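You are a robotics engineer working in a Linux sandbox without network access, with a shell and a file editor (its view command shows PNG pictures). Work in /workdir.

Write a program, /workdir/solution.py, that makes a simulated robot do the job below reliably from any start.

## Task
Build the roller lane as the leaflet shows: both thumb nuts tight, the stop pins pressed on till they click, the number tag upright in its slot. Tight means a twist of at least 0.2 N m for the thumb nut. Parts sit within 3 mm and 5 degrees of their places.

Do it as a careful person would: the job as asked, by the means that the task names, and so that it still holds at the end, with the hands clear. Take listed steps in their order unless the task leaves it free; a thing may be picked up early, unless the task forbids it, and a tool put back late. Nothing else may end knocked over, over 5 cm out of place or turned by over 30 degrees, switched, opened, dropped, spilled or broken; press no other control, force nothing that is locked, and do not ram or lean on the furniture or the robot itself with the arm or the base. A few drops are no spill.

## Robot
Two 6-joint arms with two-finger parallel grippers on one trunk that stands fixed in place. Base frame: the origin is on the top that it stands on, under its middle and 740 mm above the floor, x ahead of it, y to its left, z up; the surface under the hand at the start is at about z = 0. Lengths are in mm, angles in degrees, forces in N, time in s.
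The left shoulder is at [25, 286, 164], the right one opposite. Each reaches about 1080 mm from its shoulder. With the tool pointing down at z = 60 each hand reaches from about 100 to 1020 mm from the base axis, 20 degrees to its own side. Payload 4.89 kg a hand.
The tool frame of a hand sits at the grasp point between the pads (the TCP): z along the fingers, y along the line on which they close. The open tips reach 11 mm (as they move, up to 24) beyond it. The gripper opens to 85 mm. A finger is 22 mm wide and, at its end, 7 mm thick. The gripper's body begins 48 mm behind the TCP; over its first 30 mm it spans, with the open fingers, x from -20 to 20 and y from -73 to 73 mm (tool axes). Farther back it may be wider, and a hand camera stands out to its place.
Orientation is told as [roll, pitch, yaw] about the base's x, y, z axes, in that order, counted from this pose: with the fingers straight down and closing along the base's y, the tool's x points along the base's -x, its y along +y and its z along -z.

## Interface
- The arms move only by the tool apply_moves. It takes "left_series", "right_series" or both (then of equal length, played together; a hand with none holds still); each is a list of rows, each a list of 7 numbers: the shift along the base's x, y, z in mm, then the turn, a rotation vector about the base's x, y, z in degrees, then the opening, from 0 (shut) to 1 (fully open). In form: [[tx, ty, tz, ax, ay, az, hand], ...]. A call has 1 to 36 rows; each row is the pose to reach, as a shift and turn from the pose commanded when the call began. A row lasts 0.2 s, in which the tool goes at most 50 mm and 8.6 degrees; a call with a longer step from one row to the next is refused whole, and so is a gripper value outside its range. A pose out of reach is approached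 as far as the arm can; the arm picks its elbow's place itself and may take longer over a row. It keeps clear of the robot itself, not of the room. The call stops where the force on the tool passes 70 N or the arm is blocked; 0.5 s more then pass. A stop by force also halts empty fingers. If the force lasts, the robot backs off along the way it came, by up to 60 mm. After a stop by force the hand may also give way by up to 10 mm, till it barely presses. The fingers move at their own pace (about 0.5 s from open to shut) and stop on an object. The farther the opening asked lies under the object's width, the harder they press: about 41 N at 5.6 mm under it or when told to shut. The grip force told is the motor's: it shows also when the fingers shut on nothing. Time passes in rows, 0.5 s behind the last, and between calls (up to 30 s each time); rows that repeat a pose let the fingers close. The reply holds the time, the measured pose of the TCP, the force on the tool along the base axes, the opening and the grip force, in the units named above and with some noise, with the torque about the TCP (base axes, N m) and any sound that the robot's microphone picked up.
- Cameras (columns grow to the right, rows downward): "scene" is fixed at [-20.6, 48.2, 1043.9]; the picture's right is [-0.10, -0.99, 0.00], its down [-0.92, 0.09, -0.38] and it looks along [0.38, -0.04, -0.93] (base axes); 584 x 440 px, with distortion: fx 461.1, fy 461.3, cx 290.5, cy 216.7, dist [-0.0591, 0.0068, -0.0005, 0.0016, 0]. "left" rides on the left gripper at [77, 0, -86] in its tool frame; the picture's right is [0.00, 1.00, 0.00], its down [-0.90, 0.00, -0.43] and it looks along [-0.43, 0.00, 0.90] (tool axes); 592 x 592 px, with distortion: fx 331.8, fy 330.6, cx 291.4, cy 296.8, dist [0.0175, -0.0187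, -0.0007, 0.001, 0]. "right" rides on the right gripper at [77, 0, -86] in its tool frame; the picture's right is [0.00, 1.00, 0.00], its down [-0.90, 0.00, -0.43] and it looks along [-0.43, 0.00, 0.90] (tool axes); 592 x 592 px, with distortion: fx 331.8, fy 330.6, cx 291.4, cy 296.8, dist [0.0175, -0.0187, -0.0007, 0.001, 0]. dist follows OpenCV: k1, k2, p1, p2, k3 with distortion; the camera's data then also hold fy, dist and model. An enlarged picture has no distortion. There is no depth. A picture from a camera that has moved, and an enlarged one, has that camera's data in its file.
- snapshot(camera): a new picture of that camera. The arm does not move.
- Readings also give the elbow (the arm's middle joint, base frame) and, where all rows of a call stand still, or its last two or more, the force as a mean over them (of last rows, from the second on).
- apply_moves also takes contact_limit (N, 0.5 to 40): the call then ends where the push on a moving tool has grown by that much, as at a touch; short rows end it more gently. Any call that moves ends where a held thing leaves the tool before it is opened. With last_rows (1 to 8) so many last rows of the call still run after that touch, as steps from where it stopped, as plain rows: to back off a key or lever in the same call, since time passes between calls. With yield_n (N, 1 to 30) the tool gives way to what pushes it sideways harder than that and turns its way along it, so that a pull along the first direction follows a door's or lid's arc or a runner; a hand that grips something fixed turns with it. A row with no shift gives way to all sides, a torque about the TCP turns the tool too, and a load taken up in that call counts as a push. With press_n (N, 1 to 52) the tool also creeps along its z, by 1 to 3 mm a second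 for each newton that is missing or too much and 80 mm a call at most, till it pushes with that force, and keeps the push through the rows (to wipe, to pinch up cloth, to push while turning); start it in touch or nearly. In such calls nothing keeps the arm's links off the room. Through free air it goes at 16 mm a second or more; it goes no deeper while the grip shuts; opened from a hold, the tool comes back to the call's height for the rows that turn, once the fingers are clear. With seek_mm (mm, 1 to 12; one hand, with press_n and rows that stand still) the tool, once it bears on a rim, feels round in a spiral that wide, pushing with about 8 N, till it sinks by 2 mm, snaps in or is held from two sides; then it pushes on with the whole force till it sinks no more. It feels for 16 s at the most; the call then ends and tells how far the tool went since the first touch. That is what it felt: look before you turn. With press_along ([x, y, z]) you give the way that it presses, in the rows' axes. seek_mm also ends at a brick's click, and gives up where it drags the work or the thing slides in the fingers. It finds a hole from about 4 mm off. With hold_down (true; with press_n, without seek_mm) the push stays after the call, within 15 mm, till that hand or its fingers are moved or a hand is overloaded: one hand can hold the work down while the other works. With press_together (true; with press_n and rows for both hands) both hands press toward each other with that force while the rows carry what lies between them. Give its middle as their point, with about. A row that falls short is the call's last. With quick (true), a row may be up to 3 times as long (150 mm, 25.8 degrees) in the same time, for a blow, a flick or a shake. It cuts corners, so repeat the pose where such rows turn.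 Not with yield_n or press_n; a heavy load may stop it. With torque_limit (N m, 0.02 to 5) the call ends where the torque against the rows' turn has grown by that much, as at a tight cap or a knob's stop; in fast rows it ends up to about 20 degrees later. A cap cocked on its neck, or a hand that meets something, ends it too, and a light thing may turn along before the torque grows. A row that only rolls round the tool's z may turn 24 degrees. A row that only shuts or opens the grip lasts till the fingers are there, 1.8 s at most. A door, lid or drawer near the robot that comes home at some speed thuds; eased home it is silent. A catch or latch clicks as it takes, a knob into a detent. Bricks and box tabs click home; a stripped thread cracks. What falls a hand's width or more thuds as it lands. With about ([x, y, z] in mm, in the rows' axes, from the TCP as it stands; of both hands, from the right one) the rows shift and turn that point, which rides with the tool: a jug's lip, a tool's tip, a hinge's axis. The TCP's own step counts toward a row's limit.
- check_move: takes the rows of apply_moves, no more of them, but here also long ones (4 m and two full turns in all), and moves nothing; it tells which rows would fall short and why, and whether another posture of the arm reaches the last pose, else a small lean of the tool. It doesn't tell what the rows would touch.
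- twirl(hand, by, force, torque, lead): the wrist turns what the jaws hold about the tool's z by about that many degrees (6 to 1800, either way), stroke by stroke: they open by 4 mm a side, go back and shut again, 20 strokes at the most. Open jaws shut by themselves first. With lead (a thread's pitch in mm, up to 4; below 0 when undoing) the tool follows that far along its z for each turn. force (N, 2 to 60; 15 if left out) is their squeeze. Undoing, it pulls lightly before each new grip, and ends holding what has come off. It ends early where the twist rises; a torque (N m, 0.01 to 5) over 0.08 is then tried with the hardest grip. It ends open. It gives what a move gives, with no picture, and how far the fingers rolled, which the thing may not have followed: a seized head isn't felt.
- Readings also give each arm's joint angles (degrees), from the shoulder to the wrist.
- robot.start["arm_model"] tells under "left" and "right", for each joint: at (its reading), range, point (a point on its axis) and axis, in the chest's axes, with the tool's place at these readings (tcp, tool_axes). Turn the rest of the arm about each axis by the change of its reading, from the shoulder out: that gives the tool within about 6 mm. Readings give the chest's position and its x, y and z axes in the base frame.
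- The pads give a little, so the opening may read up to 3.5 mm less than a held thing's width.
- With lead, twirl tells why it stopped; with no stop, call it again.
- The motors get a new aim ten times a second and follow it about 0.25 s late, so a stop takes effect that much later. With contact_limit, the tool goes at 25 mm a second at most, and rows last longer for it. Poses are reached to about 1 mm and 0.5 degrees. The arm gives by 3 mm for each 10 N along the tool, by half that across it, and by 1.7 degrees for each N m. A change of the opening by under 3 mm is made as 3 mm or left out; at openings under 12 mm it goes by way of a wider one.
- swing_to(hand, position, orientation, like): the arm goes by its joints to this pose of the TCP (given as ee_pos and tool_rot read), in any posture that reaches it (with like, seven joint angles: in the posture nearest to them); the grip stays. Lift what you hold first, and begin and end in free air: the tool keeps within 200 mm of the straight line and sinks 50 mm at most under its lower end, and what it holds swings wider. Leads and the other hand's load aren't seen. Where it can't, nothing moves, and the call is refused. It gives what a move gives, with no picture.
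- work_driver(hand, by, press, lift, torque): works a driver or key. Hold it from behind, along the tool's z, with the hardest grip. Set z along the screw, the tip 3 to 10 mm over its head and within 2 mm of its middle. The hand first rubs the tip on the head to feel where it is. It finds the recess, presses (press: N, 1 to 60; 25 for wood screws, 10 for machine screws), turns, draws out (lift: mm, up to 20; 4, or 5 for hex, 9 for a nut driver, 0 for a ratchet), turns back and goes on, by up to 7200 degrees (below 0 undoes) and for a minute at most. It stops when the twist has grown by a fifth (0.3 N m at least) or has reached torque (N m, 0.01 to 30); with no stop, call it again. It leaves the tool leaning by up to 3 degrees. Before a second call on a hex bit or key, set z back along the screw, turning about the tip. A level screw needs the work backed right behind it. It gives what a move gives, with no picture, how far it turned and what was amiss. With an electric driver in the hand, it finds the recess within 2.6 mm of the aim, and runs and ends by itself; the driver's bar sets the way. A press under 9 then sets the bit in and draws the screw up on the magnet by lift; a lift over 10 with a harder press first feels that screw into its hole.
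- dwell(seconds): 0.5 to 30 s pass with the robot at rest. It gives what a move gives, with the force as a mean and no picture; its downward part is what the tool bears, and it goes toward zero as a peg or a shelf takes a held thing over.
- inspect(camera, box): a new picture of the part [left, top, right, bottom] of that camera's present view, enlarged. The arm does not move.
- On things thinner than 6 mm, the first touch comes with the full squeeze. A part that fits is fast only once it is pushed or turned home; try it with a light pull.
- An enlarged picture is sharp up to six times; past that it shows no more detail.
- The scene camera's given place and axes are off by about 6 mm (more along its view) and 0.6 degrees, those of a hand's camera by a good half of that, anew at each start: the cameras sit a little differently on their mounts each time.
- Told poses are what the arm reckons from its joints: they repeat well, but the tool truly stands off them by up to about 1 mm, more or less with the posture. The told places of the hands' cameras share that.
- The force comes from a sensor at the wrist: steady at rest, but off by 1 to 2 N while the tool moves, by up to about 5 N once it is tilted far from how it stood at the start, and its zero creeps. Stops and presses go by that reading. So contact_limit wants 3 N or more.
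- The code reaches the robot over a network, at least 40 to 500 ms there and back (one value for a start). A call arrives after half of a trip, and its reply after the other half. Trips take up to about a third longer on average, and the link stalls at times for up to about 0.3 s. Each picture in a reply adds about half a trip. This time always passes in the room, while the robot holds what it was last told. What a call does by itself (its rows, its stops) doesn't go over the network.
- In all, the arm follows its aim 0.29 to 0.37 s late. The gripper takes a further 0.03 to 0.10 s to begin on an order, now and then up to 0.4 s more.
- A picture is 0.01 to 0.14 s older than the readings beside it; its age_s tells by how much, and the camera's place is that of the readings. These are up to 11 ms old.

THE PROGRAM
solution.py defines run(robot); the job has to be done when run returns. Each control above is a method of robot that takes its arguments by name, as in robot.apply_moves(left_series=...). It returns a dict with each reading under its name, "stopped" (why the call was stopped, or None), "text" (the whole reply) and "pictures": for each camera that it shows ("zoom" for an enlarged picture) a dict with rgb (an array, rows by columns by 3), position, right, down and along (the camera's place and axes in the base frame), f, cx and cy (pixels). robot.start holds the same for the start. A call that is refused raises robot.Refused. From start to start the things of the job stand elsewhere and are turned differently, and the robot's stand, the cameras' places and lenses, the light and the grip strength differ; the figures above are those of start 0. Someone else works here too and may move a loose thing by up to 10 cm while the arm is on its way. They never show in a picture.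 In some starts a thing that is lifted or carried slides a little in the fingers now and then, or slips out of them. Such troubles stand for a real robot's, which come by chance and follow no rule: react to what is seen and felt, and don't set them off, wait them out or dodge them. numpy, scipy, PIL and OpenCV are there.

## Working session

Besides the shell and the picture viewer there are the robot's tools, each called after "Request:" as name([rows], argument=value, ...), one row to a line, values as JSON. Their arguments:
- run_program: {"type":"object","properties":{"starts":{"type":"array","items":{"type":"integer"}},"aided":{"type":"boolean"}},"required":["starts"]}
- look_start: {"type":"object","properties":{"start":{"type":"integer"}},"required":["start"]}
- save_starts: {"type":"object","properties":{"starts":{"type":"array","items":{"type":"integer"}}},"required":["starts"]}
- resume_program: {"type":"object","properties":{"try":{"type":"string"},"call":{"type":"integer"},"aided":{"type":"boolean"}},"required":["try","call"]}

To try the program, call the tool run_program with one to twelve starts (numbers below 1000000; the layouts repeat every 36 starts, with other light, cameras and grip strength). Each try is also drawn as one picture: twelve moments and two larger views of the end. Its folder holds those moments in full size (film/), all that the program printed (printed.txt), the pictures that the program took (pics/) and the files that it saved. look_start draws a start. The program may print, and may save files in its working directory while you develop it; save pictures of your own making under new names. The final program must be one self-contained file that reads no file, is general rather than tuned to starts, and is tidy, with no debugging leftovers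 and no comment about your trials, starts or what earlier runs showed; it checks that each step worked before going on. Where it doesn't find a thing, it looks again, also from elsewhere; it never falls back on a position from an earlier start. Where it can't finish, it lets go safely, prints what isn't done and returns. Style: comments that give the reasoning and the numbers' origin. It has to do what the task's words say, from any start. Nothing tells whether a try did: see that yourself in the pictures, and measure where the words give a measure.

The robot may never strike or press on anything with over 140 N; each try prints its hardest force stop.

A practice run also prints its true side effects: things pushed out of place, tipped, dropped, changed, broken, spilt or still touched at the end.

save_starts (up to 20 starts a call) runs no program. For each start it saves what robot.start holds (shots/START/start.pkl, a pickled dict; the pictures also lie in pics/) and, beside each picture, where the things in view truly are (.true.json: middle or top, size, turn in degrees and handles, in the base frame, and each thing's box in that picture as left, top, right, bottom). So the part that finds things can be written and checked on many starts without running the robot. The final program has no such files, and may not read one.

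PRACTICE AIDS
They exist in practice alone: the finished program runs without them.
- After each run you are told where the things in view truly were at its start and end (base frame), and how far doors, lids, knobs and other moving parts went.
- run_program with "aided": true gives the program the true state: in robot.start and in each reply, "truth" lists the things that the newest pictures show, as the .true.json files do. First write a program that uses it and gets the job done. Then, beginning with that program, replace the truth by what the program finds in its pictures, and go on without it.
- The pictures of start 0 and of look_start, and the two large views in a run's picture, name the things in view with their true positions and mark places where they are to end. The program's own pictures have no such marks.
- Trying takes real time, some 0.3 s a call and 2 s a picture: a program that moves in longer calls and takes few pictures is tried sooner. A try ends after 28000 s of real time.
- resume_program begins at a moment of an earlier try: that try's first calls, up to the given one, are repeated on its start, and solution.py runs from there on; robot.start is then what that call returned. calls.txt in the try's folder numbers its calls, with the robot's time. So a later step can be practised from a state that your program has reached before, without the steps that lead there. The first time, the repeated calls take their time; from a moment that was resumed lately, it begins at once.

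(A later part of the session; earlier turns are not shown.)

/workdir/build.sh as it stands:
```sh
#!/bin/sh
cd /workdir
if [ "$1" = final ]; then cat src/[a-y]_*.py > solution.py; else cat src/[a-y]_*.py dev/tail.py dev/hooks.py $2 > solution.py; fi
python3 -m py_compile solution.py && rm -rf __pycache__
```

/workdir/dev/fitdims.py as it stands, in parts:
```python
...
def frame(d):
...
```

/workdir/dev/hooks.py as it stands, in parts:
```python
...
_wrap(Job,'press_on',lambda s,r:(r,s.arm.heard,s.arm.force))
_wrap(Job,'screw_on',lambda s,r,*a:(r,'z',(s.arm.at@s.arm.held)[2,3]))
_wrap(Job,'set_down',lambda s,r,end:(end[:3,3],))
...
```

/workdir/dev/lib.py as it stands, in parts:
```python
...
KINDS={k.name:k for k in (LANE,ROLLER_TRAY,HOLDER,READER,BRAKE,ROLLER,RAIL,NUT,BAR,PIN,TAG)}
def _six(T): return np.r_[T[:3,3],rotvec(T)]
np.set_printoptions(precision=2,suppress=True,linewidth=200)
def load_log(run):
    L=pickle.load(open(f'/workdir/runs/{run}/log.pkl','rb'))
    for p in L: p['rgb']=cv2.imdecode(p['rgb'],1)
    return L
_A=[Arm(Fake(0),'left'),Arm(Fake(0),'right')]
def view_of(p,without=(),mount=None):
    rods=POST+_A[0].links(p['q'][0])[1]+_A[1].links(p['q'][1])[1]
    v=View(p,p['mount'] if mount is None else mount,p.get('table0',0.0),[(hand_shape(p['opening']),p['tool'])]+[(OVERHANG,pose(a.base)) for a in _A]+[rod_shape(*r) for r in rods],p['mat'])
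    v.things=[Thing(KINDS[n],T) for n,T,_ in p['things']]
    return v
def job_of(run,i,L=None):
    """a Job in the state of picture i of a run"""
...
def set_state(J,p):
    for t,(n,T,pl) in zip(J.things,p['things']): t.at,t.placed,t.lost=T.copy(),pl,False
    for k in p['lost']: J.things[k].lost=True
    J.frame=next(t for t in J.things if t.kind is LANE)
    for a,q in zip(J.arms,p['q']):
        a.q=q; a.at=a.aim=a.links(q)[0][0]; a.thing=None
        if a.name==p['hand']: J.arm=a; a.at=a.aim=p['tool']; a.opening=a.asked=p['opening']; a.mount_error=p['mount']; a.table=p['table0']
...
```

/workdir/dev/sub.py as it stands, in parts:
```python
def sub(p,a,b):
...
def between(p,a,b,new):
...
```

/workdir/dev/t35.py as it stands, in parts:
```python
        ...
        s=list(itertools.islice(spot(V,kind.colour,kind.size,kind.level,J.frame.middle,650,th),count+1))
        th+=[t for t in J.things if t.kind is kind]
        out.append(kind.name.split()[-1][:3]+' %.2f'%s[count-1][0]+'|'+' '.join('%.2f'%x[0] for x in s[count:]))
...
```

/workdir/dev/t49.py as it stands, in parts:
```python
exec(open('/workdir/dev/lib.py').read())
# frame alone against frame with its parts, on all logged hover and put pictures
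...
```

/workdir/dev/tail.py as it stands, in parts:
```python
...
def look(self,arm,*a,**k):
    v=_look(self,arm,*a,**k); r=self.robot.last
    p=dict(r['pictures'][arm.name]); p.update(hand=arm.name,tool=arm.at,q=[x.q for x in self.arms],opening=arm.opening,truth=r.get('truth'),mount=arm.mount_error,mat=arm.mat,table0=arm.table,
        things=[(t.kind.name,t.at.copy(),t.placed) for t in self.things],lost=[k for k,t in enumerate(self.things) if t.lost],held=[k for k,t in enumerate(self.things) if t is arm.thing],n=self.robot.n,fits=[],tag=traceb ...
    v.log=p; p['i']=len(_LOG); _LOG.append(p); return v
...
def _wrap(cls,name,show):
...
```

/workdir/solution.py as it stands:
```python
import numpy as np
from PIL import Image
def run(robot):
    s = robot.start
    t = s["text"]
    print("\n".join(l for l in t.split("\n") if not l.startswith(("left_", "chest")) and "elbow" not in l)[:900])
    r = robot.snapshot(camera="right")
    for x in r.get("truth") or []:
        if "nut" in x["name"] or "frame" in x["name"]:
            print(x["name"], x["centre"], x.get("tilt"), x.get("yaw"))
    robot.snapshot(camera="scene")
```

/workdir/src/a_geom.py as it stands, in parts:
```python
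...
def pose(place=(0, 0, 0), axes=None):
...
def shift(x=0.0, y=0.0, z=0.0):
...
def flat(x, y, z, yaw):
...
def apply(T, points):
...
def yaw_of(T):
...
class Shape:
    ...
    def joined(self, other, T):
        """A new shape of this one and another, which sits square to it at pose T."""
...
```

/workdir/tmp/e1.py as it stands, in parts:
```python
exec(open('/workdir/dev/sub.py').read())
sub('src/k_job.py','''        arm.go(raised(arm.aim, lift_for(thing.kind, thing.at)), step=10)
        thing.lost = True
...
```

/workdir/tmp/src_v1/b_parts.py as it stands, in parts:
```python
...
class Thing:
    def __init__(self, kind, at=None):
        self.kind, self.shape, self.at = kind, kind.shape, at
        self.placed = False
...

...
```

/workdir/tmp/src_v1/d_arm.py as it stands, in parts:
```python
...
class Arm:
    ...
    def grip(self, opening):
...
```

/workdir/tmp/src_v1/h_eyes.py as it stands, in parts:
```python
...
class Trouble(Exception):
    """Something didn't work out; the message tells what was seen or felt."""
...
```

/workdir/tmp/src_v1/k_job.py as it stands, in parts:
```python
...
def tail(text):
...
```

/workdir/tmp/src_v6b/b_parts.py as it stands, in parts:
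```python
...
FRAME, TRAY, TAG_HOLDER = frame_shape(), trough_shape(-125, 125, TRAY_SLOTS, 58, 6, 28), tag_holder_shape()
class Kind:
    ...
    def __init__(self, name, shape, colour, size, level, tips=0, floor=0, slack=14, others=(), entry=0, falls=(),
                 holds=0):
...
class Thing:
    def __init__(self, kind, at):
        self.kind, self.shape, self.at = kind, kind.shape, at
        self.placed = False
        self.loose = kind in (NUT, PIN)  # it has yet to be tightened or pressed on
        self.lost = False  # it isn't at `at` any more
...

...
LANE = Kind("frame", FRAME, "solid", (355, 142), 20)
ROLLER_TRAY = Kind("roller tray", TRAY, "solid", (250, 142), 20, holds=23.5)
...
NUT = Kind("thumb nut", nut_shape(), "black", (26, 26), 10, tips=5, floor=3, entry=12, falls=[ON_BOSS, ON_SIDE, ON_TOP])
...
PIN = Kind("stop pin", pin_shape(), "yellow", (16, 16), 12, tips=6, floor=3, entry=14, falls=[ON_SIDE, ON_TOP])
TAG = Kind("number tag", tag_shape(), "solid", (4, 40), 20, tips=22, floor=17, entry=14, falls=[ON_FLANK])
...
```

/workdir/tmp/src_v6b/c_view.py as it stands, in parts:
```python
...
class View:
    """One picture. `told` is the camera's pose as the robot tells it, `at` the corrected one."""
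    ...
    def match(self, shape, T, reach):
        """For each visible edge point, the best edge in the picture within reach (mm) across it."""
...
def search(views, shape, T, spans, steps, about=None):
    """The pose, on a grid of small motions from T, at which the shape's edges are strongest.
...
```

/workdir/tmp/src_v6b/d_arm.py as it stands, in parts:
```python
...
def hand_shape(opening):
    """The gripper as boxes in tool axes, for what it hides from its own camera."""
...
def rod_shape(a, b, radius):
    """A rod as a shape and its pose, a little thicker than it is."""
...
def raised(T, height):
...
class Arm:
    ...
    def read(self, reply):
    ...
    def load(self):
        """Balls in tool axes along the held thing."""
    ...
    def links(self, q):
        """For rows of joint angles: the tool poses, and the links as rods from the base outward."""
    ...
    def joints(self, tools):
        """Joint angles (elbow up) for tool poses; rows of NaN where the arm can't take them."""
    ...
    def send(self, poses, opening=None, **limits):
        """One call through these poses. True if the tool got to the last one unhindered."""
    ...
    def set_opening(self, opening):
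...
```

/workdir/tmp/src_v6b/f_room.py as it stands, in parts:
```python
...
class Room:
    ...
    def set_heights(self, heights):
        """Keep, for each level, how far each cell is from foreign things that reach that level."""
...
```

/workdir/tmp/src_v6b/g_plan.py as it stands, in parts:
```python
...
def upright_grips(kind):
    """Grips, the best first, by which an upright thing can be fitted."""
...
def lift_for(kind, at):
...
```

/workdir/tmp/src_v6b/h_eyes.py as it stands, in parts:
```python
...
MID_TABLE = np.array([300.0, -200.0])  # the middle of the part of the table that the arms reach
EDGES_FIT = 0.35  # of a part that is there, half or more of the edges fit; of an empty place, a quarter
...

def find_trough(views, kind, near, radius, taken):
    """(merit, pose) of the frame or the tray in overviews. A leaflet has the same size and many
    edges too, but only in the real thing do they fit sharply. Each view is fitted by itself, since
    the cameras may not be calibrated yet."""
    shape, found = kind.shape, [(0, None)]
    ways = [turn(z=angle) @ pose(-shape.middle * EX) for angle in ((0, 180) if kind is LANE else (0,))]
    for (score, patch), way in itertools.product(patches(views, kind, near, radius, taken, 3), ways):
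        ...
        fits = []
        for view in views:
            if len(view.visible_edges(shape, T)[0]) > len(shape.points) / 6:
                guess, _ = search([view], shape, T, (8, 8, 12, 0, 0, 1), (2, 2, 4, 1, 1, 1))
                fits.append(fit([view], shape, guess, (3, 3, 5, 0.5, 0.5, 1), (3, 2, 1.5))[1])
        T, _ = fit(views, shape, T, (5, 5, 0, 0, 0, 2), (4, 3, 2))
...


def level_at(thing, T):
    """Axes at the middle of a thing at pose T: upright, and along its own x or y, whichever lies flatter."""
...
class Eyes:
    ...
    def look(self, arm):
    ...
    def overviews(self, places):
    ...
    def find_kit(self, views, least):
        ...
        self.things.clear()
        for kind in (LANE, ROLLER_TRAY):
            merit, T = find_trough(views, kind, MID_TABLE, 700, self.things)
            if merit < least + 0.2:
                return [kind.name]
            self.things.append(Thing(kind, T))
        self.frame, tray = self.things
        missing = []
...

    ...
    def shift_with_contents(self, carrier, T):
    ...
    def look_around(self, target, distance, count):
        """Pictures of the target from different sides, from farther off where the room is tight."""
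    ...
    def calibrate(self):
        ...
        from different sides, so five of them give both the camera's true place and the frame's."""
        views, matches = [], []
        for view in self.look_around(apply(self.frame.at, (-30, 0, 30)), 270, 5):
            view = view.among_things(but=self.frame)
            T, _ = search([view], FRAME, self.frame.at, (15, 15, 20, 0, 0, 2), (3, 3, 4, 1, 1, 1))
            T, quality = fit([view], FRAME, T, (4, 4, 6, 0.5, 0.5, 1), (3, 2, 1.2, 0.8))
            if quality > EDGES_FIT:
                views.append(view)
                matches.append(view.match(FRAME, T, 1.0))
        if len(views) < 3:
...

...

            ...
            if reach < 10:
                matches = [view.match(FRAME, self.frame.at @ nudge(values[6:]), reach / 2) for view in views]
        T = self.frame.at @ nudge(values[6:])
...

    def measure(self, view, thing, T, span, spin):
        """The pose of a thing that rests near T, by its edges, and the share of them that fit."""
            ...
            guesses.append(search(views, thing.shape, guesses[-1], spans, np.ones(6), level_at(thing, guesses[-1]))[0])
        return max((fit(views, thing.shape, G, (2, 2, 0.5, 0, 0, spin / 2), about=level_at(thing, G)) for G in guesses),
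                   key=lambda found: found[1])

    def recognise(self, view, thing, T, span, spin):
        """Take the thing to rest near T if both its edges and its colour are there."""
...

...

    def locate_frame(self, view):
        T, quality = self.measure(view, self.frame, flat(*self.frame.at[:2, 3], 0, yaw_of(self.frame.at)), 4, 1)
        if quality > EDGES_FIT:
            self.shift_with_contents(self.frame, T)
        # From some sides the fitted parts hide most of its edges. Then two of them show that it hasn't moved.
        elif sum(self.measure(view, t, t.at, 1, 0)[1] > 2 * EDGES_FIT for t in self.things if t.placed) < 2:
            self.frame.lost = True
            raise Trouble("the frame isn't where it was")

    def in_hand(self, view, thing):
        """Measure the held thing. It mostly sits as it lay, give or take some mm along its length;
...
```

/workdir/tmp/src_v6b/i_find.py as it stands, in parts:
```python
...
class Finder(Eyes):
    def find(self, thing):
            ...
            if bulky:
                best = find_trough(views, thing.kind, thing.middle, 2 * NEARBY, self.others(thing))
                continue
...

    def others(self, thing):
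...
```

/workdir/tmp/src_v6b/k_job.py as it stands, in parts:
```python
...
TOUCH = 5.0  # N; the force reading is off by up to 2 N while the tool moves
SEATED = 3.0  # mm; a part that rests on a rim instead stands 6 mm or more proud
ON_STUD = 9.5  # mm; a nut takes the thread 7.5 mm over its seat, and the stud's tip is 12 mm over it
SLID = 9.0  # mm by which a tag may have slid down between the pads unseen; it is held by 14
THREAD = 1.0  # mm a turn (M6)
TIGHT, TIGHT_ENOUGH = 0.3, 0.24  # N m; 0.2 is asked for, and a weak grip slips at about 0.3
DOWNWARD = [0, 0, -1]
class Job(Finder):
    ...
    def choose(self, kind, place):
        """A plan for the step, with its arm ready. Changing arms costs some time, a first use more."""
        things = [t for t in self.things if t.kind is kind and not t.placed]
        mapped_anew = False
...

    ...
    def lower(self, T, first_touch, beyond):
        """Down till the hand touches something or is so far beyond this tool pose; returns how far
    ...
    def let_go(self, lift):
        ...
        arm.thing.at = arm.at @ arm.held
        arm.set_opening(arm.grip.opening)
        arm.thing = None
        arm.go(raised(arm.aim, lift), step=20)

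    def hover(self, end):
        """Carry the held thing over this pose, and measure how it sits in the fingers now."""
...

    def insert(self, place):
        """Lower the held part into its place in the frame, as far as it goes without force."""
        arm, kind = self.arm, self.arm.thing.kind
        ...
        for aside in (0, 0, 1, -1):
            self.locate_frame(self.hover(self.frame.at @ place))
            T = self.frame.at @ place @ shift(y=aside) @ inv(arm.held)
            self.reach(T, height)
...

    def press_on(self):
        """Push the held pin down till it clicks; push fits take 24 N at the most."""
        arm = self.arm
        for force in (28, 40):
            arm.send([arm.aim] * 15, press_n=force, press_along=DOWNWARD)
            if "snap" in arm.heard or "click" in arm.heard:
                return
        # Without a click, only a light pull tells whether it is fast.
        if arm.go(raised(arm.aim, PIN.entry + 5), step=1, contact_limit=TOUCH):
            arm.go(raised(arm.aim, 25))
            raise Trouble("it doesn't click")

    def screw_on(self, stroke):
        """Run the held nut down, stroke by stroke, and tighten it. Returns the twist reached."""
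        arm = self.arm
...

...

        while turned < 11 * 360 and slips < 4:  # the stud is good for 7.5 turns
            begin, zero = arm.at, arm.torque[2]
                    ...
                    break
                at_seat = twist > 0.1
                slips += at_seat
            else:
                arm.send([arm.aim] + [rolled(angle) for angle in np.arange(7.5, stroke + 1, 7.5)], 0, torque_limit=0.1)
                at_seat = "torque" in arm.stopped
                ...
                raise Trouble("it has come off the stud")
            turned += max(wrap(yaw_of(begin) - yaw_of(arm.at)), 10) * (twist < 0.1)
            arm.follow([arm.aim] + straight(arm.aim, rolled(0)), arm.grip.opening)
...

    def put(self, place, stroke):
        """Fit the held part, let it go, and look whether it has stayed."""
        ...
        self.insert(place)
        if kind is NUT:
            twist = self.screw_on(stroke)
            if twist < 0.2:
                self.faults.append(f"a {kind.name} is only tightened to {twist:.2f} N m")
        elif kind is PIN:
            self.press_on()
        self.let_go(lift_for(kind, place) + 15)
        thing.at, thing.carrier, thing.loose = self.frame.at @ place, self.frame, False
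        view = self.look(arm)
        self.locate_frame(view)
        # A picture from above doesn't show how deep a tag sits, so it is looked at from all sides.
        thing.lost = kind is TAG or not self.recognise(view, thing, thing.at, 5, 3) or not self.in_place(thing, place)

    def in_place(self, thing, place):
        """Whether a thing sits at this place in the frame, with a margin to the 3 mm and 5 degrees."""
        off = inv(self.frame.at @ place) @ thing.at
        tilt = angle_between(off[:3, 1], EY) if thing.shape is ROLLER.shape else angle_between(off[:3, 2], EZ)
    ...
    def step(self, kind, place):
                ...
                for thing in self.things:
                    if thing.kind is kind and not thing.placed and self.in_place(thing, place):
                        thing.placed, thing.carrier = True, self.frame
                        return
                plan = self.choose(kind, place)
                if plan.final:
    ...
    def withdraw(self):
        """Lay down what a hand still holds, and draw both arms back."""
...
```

```bash
cd /workdir && python3 - <<'EOF'
exec(open('/workdir/dev/sub.py').read())
sub('src/b_parts.py',"        self.placed = False\n","")
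sub('src/h_eyes.py','''def find_trough(views, kind, near, radius, taken):
    """(merit, pose) of the frame or the tray in overviews.''','''def find_trough(views, trough, near, radius, taken):
    """(merit, pose) of the frame or the tray in overviews.''')
sub('src/h_eyes.py',"    shape, found = kind.shape, [(0, None)]\n","    kind, shape, found = trough.kind, trough.shape, [(0, None)]\n")
sub('src/h_eyes.py','''        for kind in (LANE, ROLLER_TRAY):
            merit, T = find_trough(views, kind, MID_TABLE, 700, self.things)
            if merit < least + 0.2:
                return [kind.name]
            self.things.append(Thing(kind, T))
''','''        for trough in (Thing(LANE), Thing(ROLLER_TRAY)):
            merit, trough.at = find_trough(views, trough, MID_TABLE, 700, self.things)
            if merit < least + 0.2:
                return [trough.kind.name]
            self.things.append(trough)
''')
sub('src/b_parts.py',"    def __init__(self, kind, at):\n","    def __init__(self, kind, at=None):\n")
sub('src/i_find.py',"find_trough(views, thing.kind, thing.middle","find_trough(views, thing, thing.middle")
sub('src/h_eyes.py','''        views, matches = [], []
        for view in self.look_around(''','''        shape, views, matches = self.frame.shape, [], []
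        for view in self.look_around(''')
sub('src/h_eyes.py',"search([view], FRAME,","search([view], shape,")
sub('src/h_eyes.py',"fit([view], FRAME,","fit([view], shape,")
sub('src/h_eyes.py',"view.match(FRAME, T, 1.0)","view.match(shape, T, 1.0)")
sub('src/h_eyes.py',"view.match(FRAME, self.frame.at","view.match(shape, self.frame.at")
between('src/h_eyes.py',"        return max((fit(views, thing.shape, G, (2, 2, 0.5","    def recognise",'''        fits = [fit(views, thing.shape, G, (2, 2, 0.5, 0, 0, spin / 2), about=level_at(thing, G)) for G in guesses]
        # Parallel edges can fit about as well some mm aside, so a farther search has to do clearly better.
        return fits[np.argmax([quality - 0.03 * k for k, (_, quality) in enumerate(fits)])]

''')
between('src/h_eyes.py',"    def locate_frame(self, view):","    def in_hand",'''    def locate_frame(self, view):
        T, quality = self.measure(view, self.frame, flat(*self.frame.at[:2, 3], 0, yaw_of(self.frame.at)), 4, 1)
        if quality < EDGES_FIT:
            self.frame.lost = True
            raise Trouble("the frame isn't where it was")
        self.shift_with_contents(self.frame, T)

''')
sub('src/k_job.py',"if t.kind is kind and not t.placed]","if t.kind is kind]")
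sub('src/k_job.py','''                    if thing.kind is kind and not thing.placed and self.in_place(thing, place):
                        thing.placed, thing.carrier = True, self.frame
                        return
''','''                    if thing.kind is kind and self.in_place(thing, place):
                        # From now on it is part of the frame, whose own edges the parts mostly hide.
                        self.frame.shape = self.frame.shape.joined(thing.shape, place)
                        self.things.remove(thing)
                        return
''')
sub('src/k_job.py','''    def insert(self, place):
''','''    def feel_height(self, view, place):
        """Seen from above, a nut or pin that has slid up or down between the pads looks like one that
        has slid sideways. So it is first set on the tip of its stud or post, 5 mm beside its hole
        along the closing line, on which it can't have slid. The picture tells the rest."""
        arm, thing = self.arm, self.arm.thing
        over, sight = arm.aim, thing.middle - view.eye
        in_tool = inv(arm.at)
        T = raised(self.frame.at @ place, thing.kind.entry) @ inv(arm.held) @ shift(y=5)
        slid = self.lower(T, SLID, SLID)
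        if 1.5 < abs(slid) < SLID - 0.5:  # the touch is good to 1 mm
            arm.held = in_tool @ pose(sight * slid / -sight[2]) @ thing.at
        arm.go(over, step=20)

    def insert(self, place):
''')
sub('src/k_job.py','''            self.locate_frame(self.hover(self.frame.at @ place))
''','''            view = self.hover(self.frame.at @ place)
            self.locate_frame(view)
            if kind.round:
                self.feel_height(view, place)
''')
between('src/k_job.py',"        if kind is NUT:\n            twist = self.screw_on(stroke)","    def in_place",'''        if kind is NUT:
            self.screw_on(stroke)
        elif kind is PIN:
            self.press_on()
        self.let_go(lift_for(kind, place) + 15)
        thing.at, thing.carrier = self.frame.at @ place, self.frame
        view = self.look(arm)
        self.locate_frame(view)
        if kind.round:  # the twist or the click is surer than a picture, and a fast part must never be pulled at
            thing.lost = thing.loose
        elif kind is TAG:  # a picture from above doesn't show how deep it sits, so it is looked at from all sides
            thing.lost = True
        else:
            thing.lost = not self.recognise(view, thing, thing.at, 5, 3) or not self.in_place(thing, place)

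''')
between('src/k_job.py','''    def press_on(self):''','''    def screw_on''','''    def press_on(self):
        """Push the held pin down till it clicks; push fits take 24 N at the most."""
        arm = self.arm
        for force in (28, 40):
            arm.send([arm.aim] * 15, press_n=force, press_along=DOWNWARD)
            if "snap" in arm.heard or "click" in arm.heard:
                break
        else:  # without a click, only a light pull tells whether it is fast
            if arm.go(raised(arm.aim, PIN.entry + 5), step=1, contact_limit=TOUCH):
                arm.go(raised(arm.aim, 25))
                raise Trouble("it doesn't click")
        arm.thing.loose = False

''')
sub('src/k_job.py','"""Run the held nut down, stroke by stroke, and tighten it. Returns the twist reached."""','"""Run the held nut down, stroke by stroke, and tighten it."""')
sub('src/k_job.py','''arm.grip.opening)
        return twist
''','''arm.grip.opening)
        arm.thing.loose = twist < SNUG
        if not arm.thing.loose and (twist < 0.2 or turned < 4 * 360):
            self.faults.append(f"a {NUT.name} got to {twist:.2f} N m after {turned / 360:.1f} of its 6 turns")
''')
sub('src/k_job.py',"# the stud is good for 7.5 turns","# 6 turns take it to its seat")
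sub('src/k_job.py',"at_seat = twist > 0.1","at_seat = twist > SNUG")
sub('src/k_job.py',"(twist < 0.1)","(twist < SNUG)")
sub('src/k_job.py',"torque_limit=0.1)","torque_limit=SNUG)")
sub('src/k_job.py',"ON_STUD = 9.5  # mm; a nut takes the thread 7.5 mm over its seat, and the stud's tip is 12 mm over it","ON_STUD = 9.0  # mm; a nut takes the thread 6 mm over its seat, and the stud's tip is 12 mm over it")
sub('src/k_job.py',"SLID = 9.0  # mm by which a tag may have slid down between the pads unseen; it is held by 14","SLID = 9.0  # mm by which a small part may have slid between the pads unseen; it is held by 12 to 14")
sub('src/k_job.py',"TIGHT, TIGHT_ENOUGH = 0.3, 0.24","SNUG = 0.1  # N m; well over the twist of a nut that runs freely\nTIGHT, TIGHT_ENOUGH = 0.3, 0.24")
EOF
awk 'length>120 {print FILENAME": "$0}' src/*.py; cat dev/x7.py; sed -n '/def screw_on/,/def in_place/p' src/k_job.py
```

```text
def _against(job,kind):
    """lay one thing against the frame's outer wall"""
    place=next(p for k,p in STEPS if k is kind)
    plan=job.choose(kind,place); arm,t=plan.arm,plan.thing; job.pick(plan)
    hw=t.shape.high[0]; best=[]
    for g,x,flip in itertools.product(SIDES,(-60,-25,10),(90,-90)):
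        end=job.frame.at@flat(x,g*(71+hw+28),0,flip)@kind.rests[0]
        push=job.frame.at@flat(x,g*(71+2*hw+28+20),0,flip)@pose((0,0,4+tip_depth(0)),tool_axes(0 if 0 else 90))
        c=job.planner.costs(arm,t,[end],plan.grip)[0]
        free=job.room.from_things(apply(end,t.shape.core*(4,1.6,0))*(1,1,0)+(0,0,9),[t]).min()
        q=arm.joints(push)
        if not np.isnan(q).any() and free>8 and (job.room.clearance(arm,q,0,without=[t])>0).all(): best.append((c,g,end,push))
    c,g,end,push=min(best,key=lambda b:b[0])
    job.set_down(end); arm.asked=0; job.reach(push,70); arm.go(push,step=10)
    arm.go(pose(-g*job.frame.at[:3,1]*41)@push,step=1.0,contact_limit=3)
    arm.go(pose(g*job.frame.at[:3,1]*6)@arm.aim,step=2); arm.go(raised(arm.aim,70))
    t.lost=True; t.at=pose(-g*job.frame.at[:3,1]*28)@end
    others=[o for o in job.things if o.kind is kind and o is not t and not o.placed]
    for o in others: o.placed=True
    job.step(kind,place)
    for o in others: o.placed=False
def _run(robot):
    job=Job(robot)
    job.survey()
    for kind in (RAIL,RAIL,RAIL):
        try: job.regroup(); _against(job,kind); break
        except (Trouble,ValueError) as e: print('failed',kind.name,e)
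    job.withdraw()
    def screw_on(self, stroke):
        """Run the held nut down, stroke by stroke, and tighten it."""
        arm = self.arm
        first, axis = arm.aim, pose((arm.at @ arm.held)[:3, 3])
        turned, twist, at_seat, slips = 0.0, 0.0, False, 0

        def rolled(angle):
            return raised(axis @ turn(z=-angle) @ inv(axis) @ first, -THREAD * (turned + angle) / 360)

        while turned < 11 * 360 and slips < 4:  # 6 turns take it to its seat
            begin, zero = arm.at, arm.torque[2]
            if at_seat:
                # The twist rises over some 20 degrees. A stop by torque would twist the nut back,
                # so it is read at rest, between small steps.
                arm.set_opening(0)
                for angle in np.arange(3, min(stroke, 60), 3):
                    arm.send([rolled(angle)] * 3)
                    twist = max(twist, arm.torque[2] - zero)
                    if twist > TIGHT:
                        break
                if twist > TIGHT_ENOUGH:
                    break
                at_seat = twist > SNUG
                slips += at_seat
            else:
                arm.send([arm.aim] + [rolled(angle) for angle in np.arange(7.5, stroke + 1, 7.5)], 0, torque_limit=SNUG)
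                at_seat = "torque" in arm.stopped
            if not self.holding():
                raise Trouble("it has come off the stud")
            turned += max(wrap(yaw_of(begin) - yaw_of(arm.at)), 10) * (twist < SNUG)
            arm.follow([arm.aim] + straight(arm.aim, rolled(0)), arm.grip.opening)
        arm.thing.loose = twist < SNUG
        if not arm.thing.loose and (twist < 0.2 or turned < 4 * 360):
            self.faults.append(f"a {NUT.name} got to {twist:.2f} N m after {turned / 360:.1f} of its 6 turns")

    def put(self, place, stroke):
        """Fit the held part, let it go, and look whether it has stayed."""
        arm, thing, kind = self.arm, self.arm.thing, self.arm.thing.kind
        arm.heard = ""
        self.insert(place)
        if kind is NUT:
            self.screw_on(stroke)
        elif kind is PIN:
            self.press_on()
        self.let_go(lift_for(kind, place) + 15)
        thing.at, thing.carrier = self.frame.at @ place, self.frame
        view = self.look(arm)
        self.locate_frame(view)
        if kind.round:  # the twist or the click is surer than a picture, and a fast part must never be pulled at
            thing.lost = thing.loose
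        elif kind is TAG:  # a picture from above doesn't show how deep it sits, so it is looked at from all sides
            thing.lost = True
        else:
            thing.lost = not self.recognise(view, thing, thing.at, 5, 3) or not self.in_place(thing, place)

    def in_place(self, thing, place):
```

```bash
cd /workdir && python3 - <<'EOF'
exec(open('/workdir/dev/sub.py').read())
sub('src/k_job.py','''        arm = self.arm
        first, axis = arm.aim, pose((arm.at @ arm.held)[:3, 3])
''','''        arm, nut = self.arm, self.arm.at @ self.arm.held
        if max(gap(arm.at, nut @ arm.grip.tool)) > 2:  # it has slid, but stays on the stud for a new grip
            arm.set_opening(arm.grip.opening)
            arm.go(nut @ arm.grip.tool)
            arm.held = inv(arm.grip.tool)
        first, axis = arm.aim, pose(nut[:3, 3])
''')
sub('dev/tail.py',"things=[(t.kind.name,t.at.copy(),t.placed) for t in self.things]","things=[(t.kind.name,t.at.copy(),False) for t in self.things]")
sub('dev/lib.py',"    v.things=[Thing(KINDS[n],T) for n,T,_ in p['things']]\n","    v.things=things_of(p)\n")
sub('dev/lib.py',"def view_of(",'''ASSEMBLY=[FRAME]
for _k,_p in STEPS: ASSEMBLY.append(ASSEMBLY[-1].joined(_k.shape,_p))
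def things_of(p):
    T=[Thing(KINDS[n],A.copy()) for n,A,_ in p['things']]
    for k in p['lost']: T[k].lost=True
    T=[t for t,(_,_,pl) in zip(T,p['things']) if not pl]
    if T: T[0].shape=ASSEMBLY[18-len(T)]
    return T
def view_of(''')
sub('dev/lib.py','''    for t,(n,T,pl) in zip(J.things,p['things']): t.at,t.placed,t.lost=T.copy(),pl,False
    for k in p['lost']: J.things[k].lost=True
''','''    J.things[:]=things_of(p)
''')
sub('dev/hooks.py',"_wrap(Job,'screw_on',lambda s,r,*a:(r,'z',(s.arm.at@s.arm.held)[2,3]))","_wrap(Job,'screw_on',lambda s,r,*a:(s.arm.torque[2],s.arm.thing.loose,s.faults,'z',(s.arm.at@s.arm.held)[2,3]))\n_wrap(Job,'feel_height',lambda s,r,*a:(_six(s.arm.grip.tool@s.arm.held),))")
EOF
cat > dev/x8.py <<'EOF'
def _run(robot):
    """go on from a moment of a failed try, with the nut in the right hand"""
    rb=pickle.load(open('/workdir/shots/22/start.pkl','rb'))
    now=dict(robot.start); robot.start=rb
    job=Job(robot)
    import sys
    g={}; exec(open('/workdir/dev/lib.py').read(),g)
    L=g['load_log']('044_start130'); J=g['job_of']('044_start130',43,L)
    job.room.wall,job.room.table=J.room.wall,J.room.table; job.room.set_heights(J.room.heights)
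    K={k.name:k for k in (LANE,ROLLER_TRAY,HOLDER,READER,BRAKE,ROLLER,RAIL,NUT,BAR,PIN,TAG)}
    job.things[:]=[Thing(K[t.kind.name],t.at) for t in J.things]; job.frame=job.things[0]
    for k,p in STEPS[:10]: job.frame.shape=job.frame.shape.joined(k.shape,p)
    next(t for t in job.things if t.kind is TAG).carrier=next(t for t in job.things if t.kind is HOLDER)
    for a,b in zip(job.arms,J.arms):
        a.mat,a.parked=b.mat,b.parked
        if a.name=='right': a.mount_error,a.table,a.calibrated=b.mount_error,b.table,True
        a.read(now); a.aim=a.at; a.asked=0
    arm=job.arm=job.arms[1]; nut=next(t for t in job.things if t.kind is NUT)
    arm.thing,arm.grip=nut,upright_grips(NUT)[0]; arm.held=inv(arm.grip.tool)
    job.put(inv(job.frame.at)@flat(*apply(job.frame.at,(0,64,54)),yaw_of(arm.at@arm.held)),135)
    for kind,place in STEPS[10:]: job.step(kind,place)
    job.withdraw(); print(job.faults)
EOF
./build.sh x dev/x8.py && echo ok
```

```text
ok
```

Request:
resume_program(try="043_start130", call=265, aided=true)

```text
start 130: the program ran to its end; ended at 1037 s after 162 calls; force stops 0; side effects: none; picture: runs/047_start130/film.png
truly, at the start (base frame, mm): lane frame middle [314.0, -18.0, 33.0], turned -88.0 degrees; tag reader middle [269.0, 317.0, 8.0], turned 105.0 degrees; lane roller middle [267.0, -296.0, 24.0], turned -89.0 degrees; brake roller middle [271.0, -464.0, 24.0], turned -89.0 degrees; lane roller middle [268.0, -338.0, 24.0], turned -89.0 degrees; lane roller middle [269.0, -380.0, 24.0], turned -89.0 degrees; lane roller middle [270.0, -422.0, 24.0], turned -89.0 degrees; lane roller middle [272.0, -506.0, 24.0], turned -89.0 degrees; guide rail middle [421.0, 7.0, 7.0], turned -89.0 degrees; guide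 rail middle [485.0, 42.0, 7.0], turned -96.0 degrees; stop bar middle [567.0, 315.0, 6.0], turned 131.0 degrees; number tag middle [389.0, 234.0, 24.0], turned 22.0 degrees; thumb nut middle [476.0, 314.0, 9.0], turned 62.0 degrees; stop pin middle [450.0, 247.0, 11.0], turned -113.0 degrees; thumb nut middle [128.0, 186.0, 9.0], turned -3.0 degrees; stop pin middle [262.0, 379.0, 11.0], turned 76.0 degrees
truly, at the end (base frame, mm): lane frame middle [313.0, -19.0, 33.0], turned -88.0 degrees; tag reader middle [313.0, -47.0, 15.0], turned 92.0 degrees; lane roller middle [314.0, -24.0, 35.0], turned -88.0 degrees; brake roller middle [311.0, 23.0, 35.0], turned -87.0 degrees; lane roller middle [319.0, -162.0, 35.0], turned 92.0 degrees; lane roller middle [317.0, -116.0, 35.0], turned 92.0 degrees; lane roller middle [315.0, -70.0, 35.0], turned 92.0 degrees; lane roller middle [309.0, 68.0, 35.0], turned -88.0 degrees; guide rail middle [378.0, -44.0, 47.0], turned -88.0 degrees; guide rail middle [250.0, -49.0, 47.0], turned -88.0 degrees; stop bar middle [307.0, 111.0, 36.0], turned 93.0 degrees; number tag middle [305.0, 147.0, 34.0], turned 2.0 degrees; thumb nut middle [378.0, -44.0, 62.0], turned 93.0 degrees; stop pin middle [281.0, 110.0, 53.0], turned -110.0 degrees; thumb nut middle [250.0, -49.0, 62.0], turned 4.0 degrees; stop pin middle [333.0, 112.0, 53.0], turned 68.0 degrees
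stop bar: the fingers shut to 0 mm
[]
```

```bash
cd /workdir && cut -c1-200 runs/047_start130/notes.txt
```

```text
  [2 599s] in_hand #0 [0.75, 0.74, 0.75] [-0.06 -0.47 -0.04  0.04 -0.   -0.  ] err [-0.5  0.3 -0.9]
  [2 599s] locate_frame [0.62, 0.62] [314.39 -46.24   0.35] -87.8
  [4 604s] lower proud -0.5 off [-0.39 -0.3 ] deg 0.53 touch 1N
  [5 606s] feel_height [-0.06 -0.47 -0.04  0.04 -0.   -0.  ]
  [8 610s] lower proud 10.2 off [-0.21  0.2 ] deg 0.26 touch -1N
   STOP call 9 stopped in row 3 (right hand): it sank and bears again, or is held from two sides; the com [377.5, -43.2, 87.8]
   SEEK call 9 ['the right tool went since the first touch: [-0.1, -0.2, -0.1]', 'stopped in row 3 (right hand): it sank and bears again, or is held from two sides; the commanded pose is now the measu
   STOP call 40 stopped in row 19 (right hand): the torque grew by the amount asked; the commanded pose is [378.3, -44.0, 81.2]
  [51 789s] screw_on 0.31 False [] z 53.75
  [55 793s] locate_frame [0.62, 0.63] [314.25 -46.53   0.35] -87.82
  [55 793s] put #1 [(0.62, array([-63.4,   9.1, -54. , -98.1])), (0.63, array([-63.8,   9.2, -54.4, -98.2]))]
  [55 793s] choose ===== stop bar right cost 4.94 tilt 10  
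  [57 798s] locate #2 stop bar [0.4, 0.98, 0.98] err [-0.4  0.2  0. ]
  [60 806s] lower proud 0.25 off [-0.15 -0.06] deg 0.36 
  [65 812s] pick TROUBLE the fingers shut to 0 mm
  [73 830s] EXAM #5 stop bar q 1.17 [551.7 236.7   6. ] [-0.08  0.    1.  ] cpu 18 ([552.0, 237.0, 6.0], 0, 127.0)
  [73 830s] choose ===== stop bar right cost 7.28 tilt 10  
  [76 854s] locate #6 stop bar [0.91, 0.91, 0.91] err [-0.2  0.2  0.1]
  [79 860s] lower proud 0.36 off [ 0.06 -0.42] deg 0.69 
  [82 865s] pick opening 22.0 grip 36.5
  [84 867s] in_hand #7 [0.96, 0.96, 0.95] [-0.5   0.38 -0.39  0.03  0.39 -0.65] err [ 0.2  0.  -0.3]
  [84 867s] locate_frame [0.61, 0.61] [313.9  -46.53   0.19] -87.79
  [87 875s] lower proud -0.09 off [-0.19  0.08] deg 0.66 touch 1N
  [91 879s] locate_frame [0.63, 0.63] [313.75 -46.48   0.39] -87.67
  [91 879s] put #8 [(0.95, array([ 0.4, -0.5,  0.2,  0.6])), (0.95, array([ 0.4, -0.5,  0.2,  0.6]))]
  [91 879s] choose ===== stop pin right cost 2.48 tilt 0  
  [93 883s] locate #9 stop pin [0.37, 0.78, 0.78] err [0.  0.7 0.1]
  [96 890s] lower proud -0.44 off [ 0.09 -0.29] deg 0.33 
  [99 894s] pick opening 15.6 grip 37.1
  [101 897s] in_hand #10 [0.67, 0.65, 0.65] [ 0.11 -0.23  0.34  0.09  0.1   0.3 ] err [-0.  -0.2  0.2]
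  [101 897s] locate_frame [0.59, 0.59] [313.93 -46.8    0.25] -87.66
  [103 902s] lower proud -0.06 off [ 0.28 -0.23] deg 0.35 touch 1N
  [104 903s] feel_height [ 0.11 -0.23  0.34  0.09  0.1   0.3 ]
  [107 909s] lower proud 1.34 off [0.12 0.38] deg 0.26 touch 2N
   HEARD call 108 snap
  [108 912s] press_on None snap [-4.5 -6.2 27.7]
   SHORT call 111 right rows 4 gap [12.5  0.4] q [ 53.9  17.7 105.3 123.4  90.1   7. ] goal q [ 53.8   16.9  104.2  121.11  89.9    6.9 ] 
  [112 917s] locate_frame [0.64, 0.64] [313.54 -46.71   0.35] -87.67
  [112 917s] put #11 [(0.64, array([130.1, -93.3, -42. , -45. ])), (0.64, array([130.1, -93.3, -42. , -45. ]))]
  [112 917s] choose ===== stop pin right cost 2.47 tilt 0  
  [114 920s] locate #12 stop pin [0.85, 0.85, 0.85] err [ 0.3  0.3 -0. ]
  [117 927s] lower proud -0.22 off [ 0.31 -0.13] deg 0.1 
  [120 932s] pick opening 15.6 grip 37.3
  [122 934s] in_hand #13 [0.72, 0.7, 0.72] [-0.02  0.2   0.17 -0.01  0.1   0.  ] err [-0.3  1.1 -0.4]
  [122 934s] locate_frame [0.63, 0.63] [313.91 -46.52   0.23] -87.56
  [124 939s] lower proud -0.71 off [ 0.48 -0.  ] deg 0.25 touch 1N
  [125 940s] feel_height [-0.02  0.2   0.17 -0.01  0.1   0.  ]
  [128 946s] lower proud 1.28 off [ 0.1  -0.22] deg 0.33 touch 2N
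   HEARD call 129 snap
  [129 950s] press_on None snap [-4.1 -3.1 26.1]
   SHORT call 132 right rows 4 gap [13.8  0.2] q [ 49.9  20.7 101.2 121.9  90.1   2.2] goal q [ 49.84  19.7  100.28 119.98  89.9    2.14] 
  [133 954s] locate_frame [0.65, 0.65] [313.96 -46.41   0.23] -87.5
  [133 954s] put #14 [(0.65, array([  93.3, -130.1,  -42. ,  -45. ])), (0.65, array([  93.3, -130.1,  -42. ,  -45. ]))]
  [133 954s] choose ===== number tag right cost 1.77 tilt 0  
  [135 956s] locate #15 tag holder [0.47, 0.64, 0.64] err [-0.1  0.2  0.1]
  [135 956s] locate #15 number tag [0.91, 0.91, 0.91] err [ 0.1 -0.2  0.2]
  [139 967s] lower proud -0.16 off [-0.86  0.38] deg 0.17 
  [142 971s] pick opening 4.0 grip 32.6
  [144 972s] locate_frame [0.61, 0.61] [313.94 -46.89   0.04] -87.59
  [147 978s] lower proud 14.27 off [-1.   -0.16] deg 0.1 touch 0N
   STOP call 148 stopped in row 3 (right hand): it sank and bears again, or is held from two sides; the com [304.3, 146.7, 61.7]
   SEEK call 148 ['the right tool went since the first touch: [0.3, -0.2, -13.9]', 'stopped in row 3 (right hand): it sank and bears again, or is held from two sides; the commanded pose is now the mea
  [152 987s] locate_frame [0.63, 0.63] [314.08 -46.76   0.15] -87.6
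  [152 987s] put #17 [(0.63, array([194.,  -0., -16.,  -0.])), (0.63, array([194.,  -0., -16.,  -0.]))]
  [159 1002s] EXAM #20 number tag q 1.14 [306.2 146.9  32.5] [-0.01  0.06  1.  ] cpu 22 ([305.0, 147.0, 34.0], 0, 2.0)
cpu 58.5
```

```bash
cd /workdir && sed -i 's/^    for kind,place in STEPS\[10:\]: job.step(kind,place)/    job.step(*STEPS[10])/' dev/x8.py && ./build.sh x dev/x8.py && echo ok
```

```text
ok
```

Request:
resume_program(try="043_start130", call=267, aided=true)

```text
start 130: the program ran to its end; ended at 806 s after 66 calls; force stops 0; side effects: none; picture: runs/048_start130/film.png
truly, at the start (base frame, mm): lane frame middle [314.0, -18.0, 33.0], turned -88.0 degrees; tag reader middle [269.0, 317.0, 8.0], turned 105.0 degrees; lane roller middle [267.0, -296.0, 24.0], turned -89.0 degrees; brake roller middle [271.0, -464.0, 24.0], turned -89.0 degrees; lane roller middle [268.0, -338.0, 24.0], turned -89.0 degrees; lane roller middle [269.0, -380.0, 24.0], turned -89.0 degrees; lane roller middle [270.0, -422.0, 24.0], turned -89.0 degrees; lane roller middle [272.0, -506.0, 24.0], turned -89.0 degrees; guide rail middle [421.0, 7.0, 7.0], turned -89.0 degrees; guide rail middle [485.0, 42.0, 7.0], turned -96.0 degrees; stop bar middle [567.0, 315.0, 6.0], turned 131.0 degrees; number tag middle [389.0, 234.0, 24.0], turned 22.0 degrees; thumb nut middle [476.0, 314.0, 9.0], turned 62.0 degrees; stop pin middle [450.0, 247.0, 11.0], turned -113.0 degrees; thumb nut middle [128.0, 186.0, 9.0], turned -3.0 degrees; stop pin middle [262.0, 379.0, 11.0], turned 76.0 degrees
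truly, at the end (base frame, mm): lane frame middle [313.0, -19.0, 33.0], turned -88.0 degrees; tag reader middle [313.0, -47.0, 15.0], turned 92.0 degrees; lane roller middle [314.0, -24.0, 35.0], turned -88.0 degrees; brake roller middle [311.0, 22.0, 35.0], turned -87.0 degrees; lane roller middle [319.0, -162.0, 35.0], turned 92.0 degrees; lane roller middle [317.0, -116.0, 35.0], turned 92.0 degrees; lane roller middle [315.0, -70.0, 35.0], turned 92.0 degrees; lane roller middle [310.0, 68.0, 35.0], turned -88.0 degrees; guide rail middle [378.0, -44.0, 47.0], turned -88.0 degrees; guide rail middle [250.0, -49.0, 47.0], turned -88.0 degrees; stop bar middle [567.0, 315.0, 6.0], turned 131.0 degrees; number tag middle [389.0, 234.0, 24.0], turned 22.0 degrees; thumb nut middle [378.0, -44.0, 62.0], turned 76.0 degrees; stop pin middle [450.0, 247.0, 11.0], turned -113.0 degrees; thumb nut middle [250.0, -50.0, 62.0], turned 4.0 degrees; stop pin middle [262.0, 379.0, 11.0], turned 76.0 degrees
[]
```

```bash
cd /workdir && cut -c1-200 runs/048_start130/notes.txt; python3 - <<'EOF'
import glob,cv2,numpy as np
fs=['runs/043_start130/pics/306_right.png',sorted(glob.glob('runs/047_start130/pics/*right.png'))[0],sorted(glob.glob('runs/048_start130/pics/*right.png'))[0]]
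print(fs)
cv2.imwrite('tmp/n130.png',np.hstack([cv2.resize(cv2.imread(f)[280:440,215:375],None,fx=2.5,fy=2.5,interpolation=cv2.INTER_CUBIC) for f in fs]))
EOF
```

```text
  [2 600s] in_hand #0 [0.74, 0.75, 0.74] [-0.16 -0.4  -0.04  0.02 -0.    0.  ] err [-0.4  0.2 -1.3]
  [2 600s] locate_frame [0.63, 0.63] [314.39 -46.56   0.41] -87.85
  [4 606s] lower proud -0.66 off [-0.11  0.12] deg 0.24 touch 1N
  [5 608s] feel_height [-0.16 -0.4  -0.04  0.02 -0.    0.  ]
  [8 612s] lower proud 5.24 off [-0.83  0.53] deg 0.43 touch 0N
   STOP call 41 stopped in row 4 (right hand): the torque grew by the amount asked; the commanded pose is  [377.7, -44.0, 81.5]
  [59 791s] screw_on 0.44 False [] z 53.75
  [63 795s] locate_frame [0.64, 0.67] [313.9  -46.5    0.12] -87.73
  [63 795s] put #1 [(0.64, array([-63.4,   9.1, -54. , -98.1])), (0.67, array([-63.5,   9.1, -54.1, -98.2]))]
cpu 4.34
['runs/043_start130/pics/306_right.png', 'runs/047_start130/pics/309_right.png', 'runs/048_start130/pics/311_right.png']
```

View /workdir/tmp/n130.png

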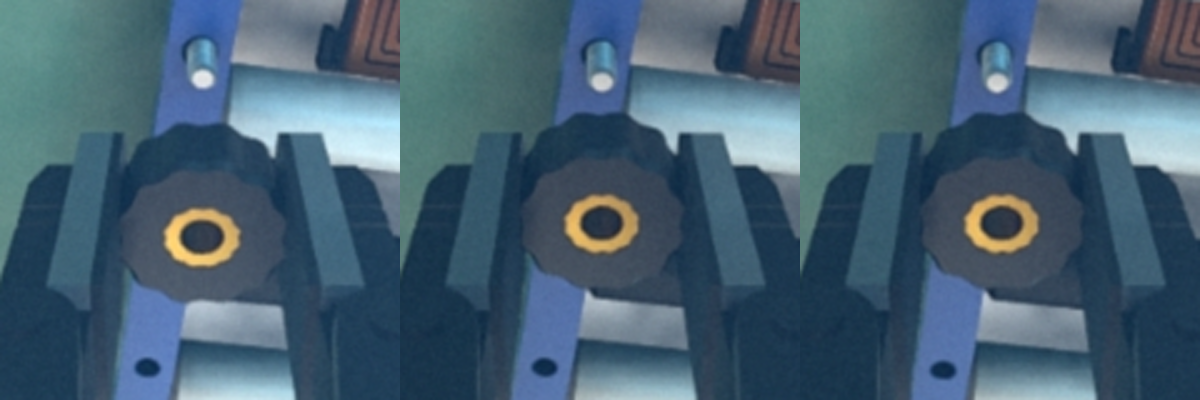

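```bash
cd /workdir && sed -i 's/^    job.put(inv/    arm.go(raised(arm.aim,30),step=10)\n    job.put(inv/' dev/x8.py && ./build.sh x dev/x8.py && echo ok
```

```text
ok
```

Request:
resume_program(try="043_start130", call=269, aided=true)

```text
start 130: the program ran to its end; ended at 811 s after 66 calls; force stops 0; side effects: none; picture: runs/049_start130/film.png
truly, at the start (base frame, mm): lane frame middle [314.0, -18.0, 33.0], turned -88.0 degrees; tag reader middle [269.0, 317.0, 8.0], turned 105.0 degrees; lane roller middle [267.0, -296.0, 24.0], turned -89.0 degrees; brake roller middle [271.0, -464.0, 24.0], turned -89.0 degrees; lane roller middle [268.0, -338.0, 24.0], turned -89.0 degrees; lane roller middle [269.0, -380.0, 24.0], turned -89.0 degrees; lane roller middle [270.0, -422.0, 24.0], turned -89.0 degrees; lane roller middle [272.0, -506.0, 24.0], turned -89.0 degrees; guide rail middle [421.0, 7.0, 7.0], turned -89.0 degrees; guide rail middle [485.0, 42.0, 7.0], turned -96.0 degrees; stop bar middle [567.0, 315.0, 6.0], turned 131.0 degrees; number tag middle [389.0, 234.0, 24.0], turned 22.0 degrees; thumb nut middle [476.0, 314.0, 9.0], turned 62.0 degrees; stop pin middle [450.0, 247.0, 11.0], turned -113.0 degrees; thumb nut middle [128.0, 186.0, 9.0], turned -3.0 degrees; stop pin middle [262.0, 379.0, 11.0], turned 76.0 degrees
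truly, at the end (base frame, mm): lane frame middle [313.0, -19.0, 33.0], turned -88.0 degrees; tag reader middle [313.0, -47.0, 15.0], turned 92.0 degrees; lane roller middle [314.0, -24.0, 35.0], turned -88.0 degrees; brake roller middle [311.0, 22.0, 35.0], turned -87.0 degrees; lane roller middle [319.0, -162.0, 35.0], turned 92.0 degrees; lane roller middle [317.0, -116.0, 35.0], turned 92.0 degrees; lane roller middle [315.0, -70.0, 35.0], turned 92.0 degrees; lane roller middle [310.0, 68.0, 35.0], turned -88.0 degrees; guide rail middle [378.0, -44.0, 47.0], turned -88.0 degrees; guide rail middle [250.0, -49.0, 47.0], turned -88.0 degrees; stop bar middle [567.0, 315.0, 6.0], turned 131.0 degrees; number tag middle [389.0, 234.0, 24.0], turned 22.0 degrees; thumb nut middle [378.0, -44.0, 62.0], turned 85.0 degrees; stop pin middle [450.0, 247.0, 11.0], turned -113.0 degrees; thumb nut middle [250.0, -49.0, 62.0], turned 4.0 degrees; stop pin middle [262.0, 379.0, 11.0], turned 76.0 degrees
[]
```

```bash
cd /workdir && cut -c1-200 runs/049_start130/notes.txt
```

```text
  [3 606s] in_hand #0 [0.68, 0.72, 0.68] [ 0.02  2.26  0.04  0.02 -0.   -0.  ] err [-0.8  3.2 -4.3]
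  [3 606s] locate_frame [0.61, 0.58] [314.3  -46.37   0.47] -87.84
  [5 613s] lower proud -3.95 off [ 0.08 -0.14] deg 0.24 touch 0N
  [6 614s] feel_height [ 0.08 -0.63  3.98  0.02 -0.   -0.  ]
  [9 619s] lower proud 6.0 off [-0.46  0.64] deg 0.35 touch 1N
   STOP call 45 stopped in row 4 (right hand): the torque grew by the amount asked; the commanded pose is  [377.4, -43.9, 82.6]
  [59 795s] screw_on 0.29 False [] z 53.99
  [63 800s] locate_frame [0.64, 0.64] [314.17 -46.36   0.28] -87.84
  [63 800s] put #1 [(0.64, array([-63.4,   9.1, -54. , -98.1])), (0.64, array([-63.4,   9.1, -54. , -98.1]))]
cpu 5.62
```

```bash
cd /workdir && cat > dev/t51.py <<'EOF'
exec(open('/workdir/dev/lib.py').read())
run='043_start135'
L=load_log('044_start135'); J=job_of('044_start135',48,L)
for a in J.arms:
    p=[p for p in L if p['hand']==a.name][-1]; a.mount_error,a.table=p['mount'],p['table0']
def pv(n):
    f=glob.glob(f'runs/{run}/pics/{n}_*.json')[0]; a=J.arms['right' in f]; o=J.arms[a is J.arms[0]]
    p=json.load(open(f)); p['rgb']=cv2.imread(f[:-4]+'png')[...,::-1]; p['position']=np.array(p['position'])
    tool=View(p,table=a.table).told@inv(a.camera); q=a.joints(tool)[0]
    bl=[(hand_shape(0),tool)]+[(OVERHANG,pose(x.base)) for x in J.arms]+[rod_shape(*r) for r in POST+a.links(q)[1]+o.links(o.parked)[1]]
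    return View(p,a.mount_error,a.table,bl,a.mat,J.things)
for t in J.things:
    if t.kind is NUT: t.lost=True
print('was',J.frame.at[:3,3],yaw_of(J.frame.at),'true end',flat(195,61,0,102)@shift(27.5)@[0,0,0,1])
for nums in ((457,459,461,463,469,472,474),(562,565,567,569,574,577,579)):
    V=[pv(n) for n in nums]
    for shape in (FRAME,ASSEMBLY[10]):
        J.frame.shape=shape
        q,T=find_trough(V,J.frame,J.frame.middle,2*NEARBY,J.others(J.frame)); print(round(q,2),T[:3,3],yaw_of(T))
for n in (412,414,416,419,428,431,433,436,444,446,450,534,536,538,541,551):
    T,q=J.measure(pv(n),J.frame,J.frame.at,4,1); print(n,round(q,2),_six(inv(J.frame.at)@T)[[0,1,5]])
EOF
python3 dev/t51.py
```

```text
was [214.78  98.21   0.  ] 93.94501868238974 true end [189.28  87.9    0.     1.  ]
0.58 [198.12  92.28   0.  ] 98.97385145878386
0.68 [200.76  92.68   0.  ] 98.07165309293006
0.58 [188.61  86.92   0.  ] 101.83460957737316
0.67 [188.74  87.04   0.  ] 101.79658509025121
412 0.53 [-2.06  4.92  1.34]
414 0.5 [-1.82  4.57  1.34]
416 0.55 [-2.12  5.38  1.52]
419 0.53 [-1.95  4.58  1.45]
428 0.19 [-0.93  9.03  0.14]
431 0.22 [-3.05  4.82  1.18]
433 0.22 [-3.04  4.89  1.1 ]
436 0.32 [-3.78  8.98  1.72]
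444 0.15 [-4.02  4.6   0.93]
446 0.15 [-1.49  3.72 -0.16]
450 0.16 [-3.92  4.23  1.02]
534 0.1 [-0.2  -0.13 -0.11]
536 0.08 [-0.8  -0.35 -0.14]
538 0.14 [-2.98  1.63  0.09]
541 0.09 [0.01 0.48 0.02]
551 0.1 [ 0.02 -0.54 -0.05]
```

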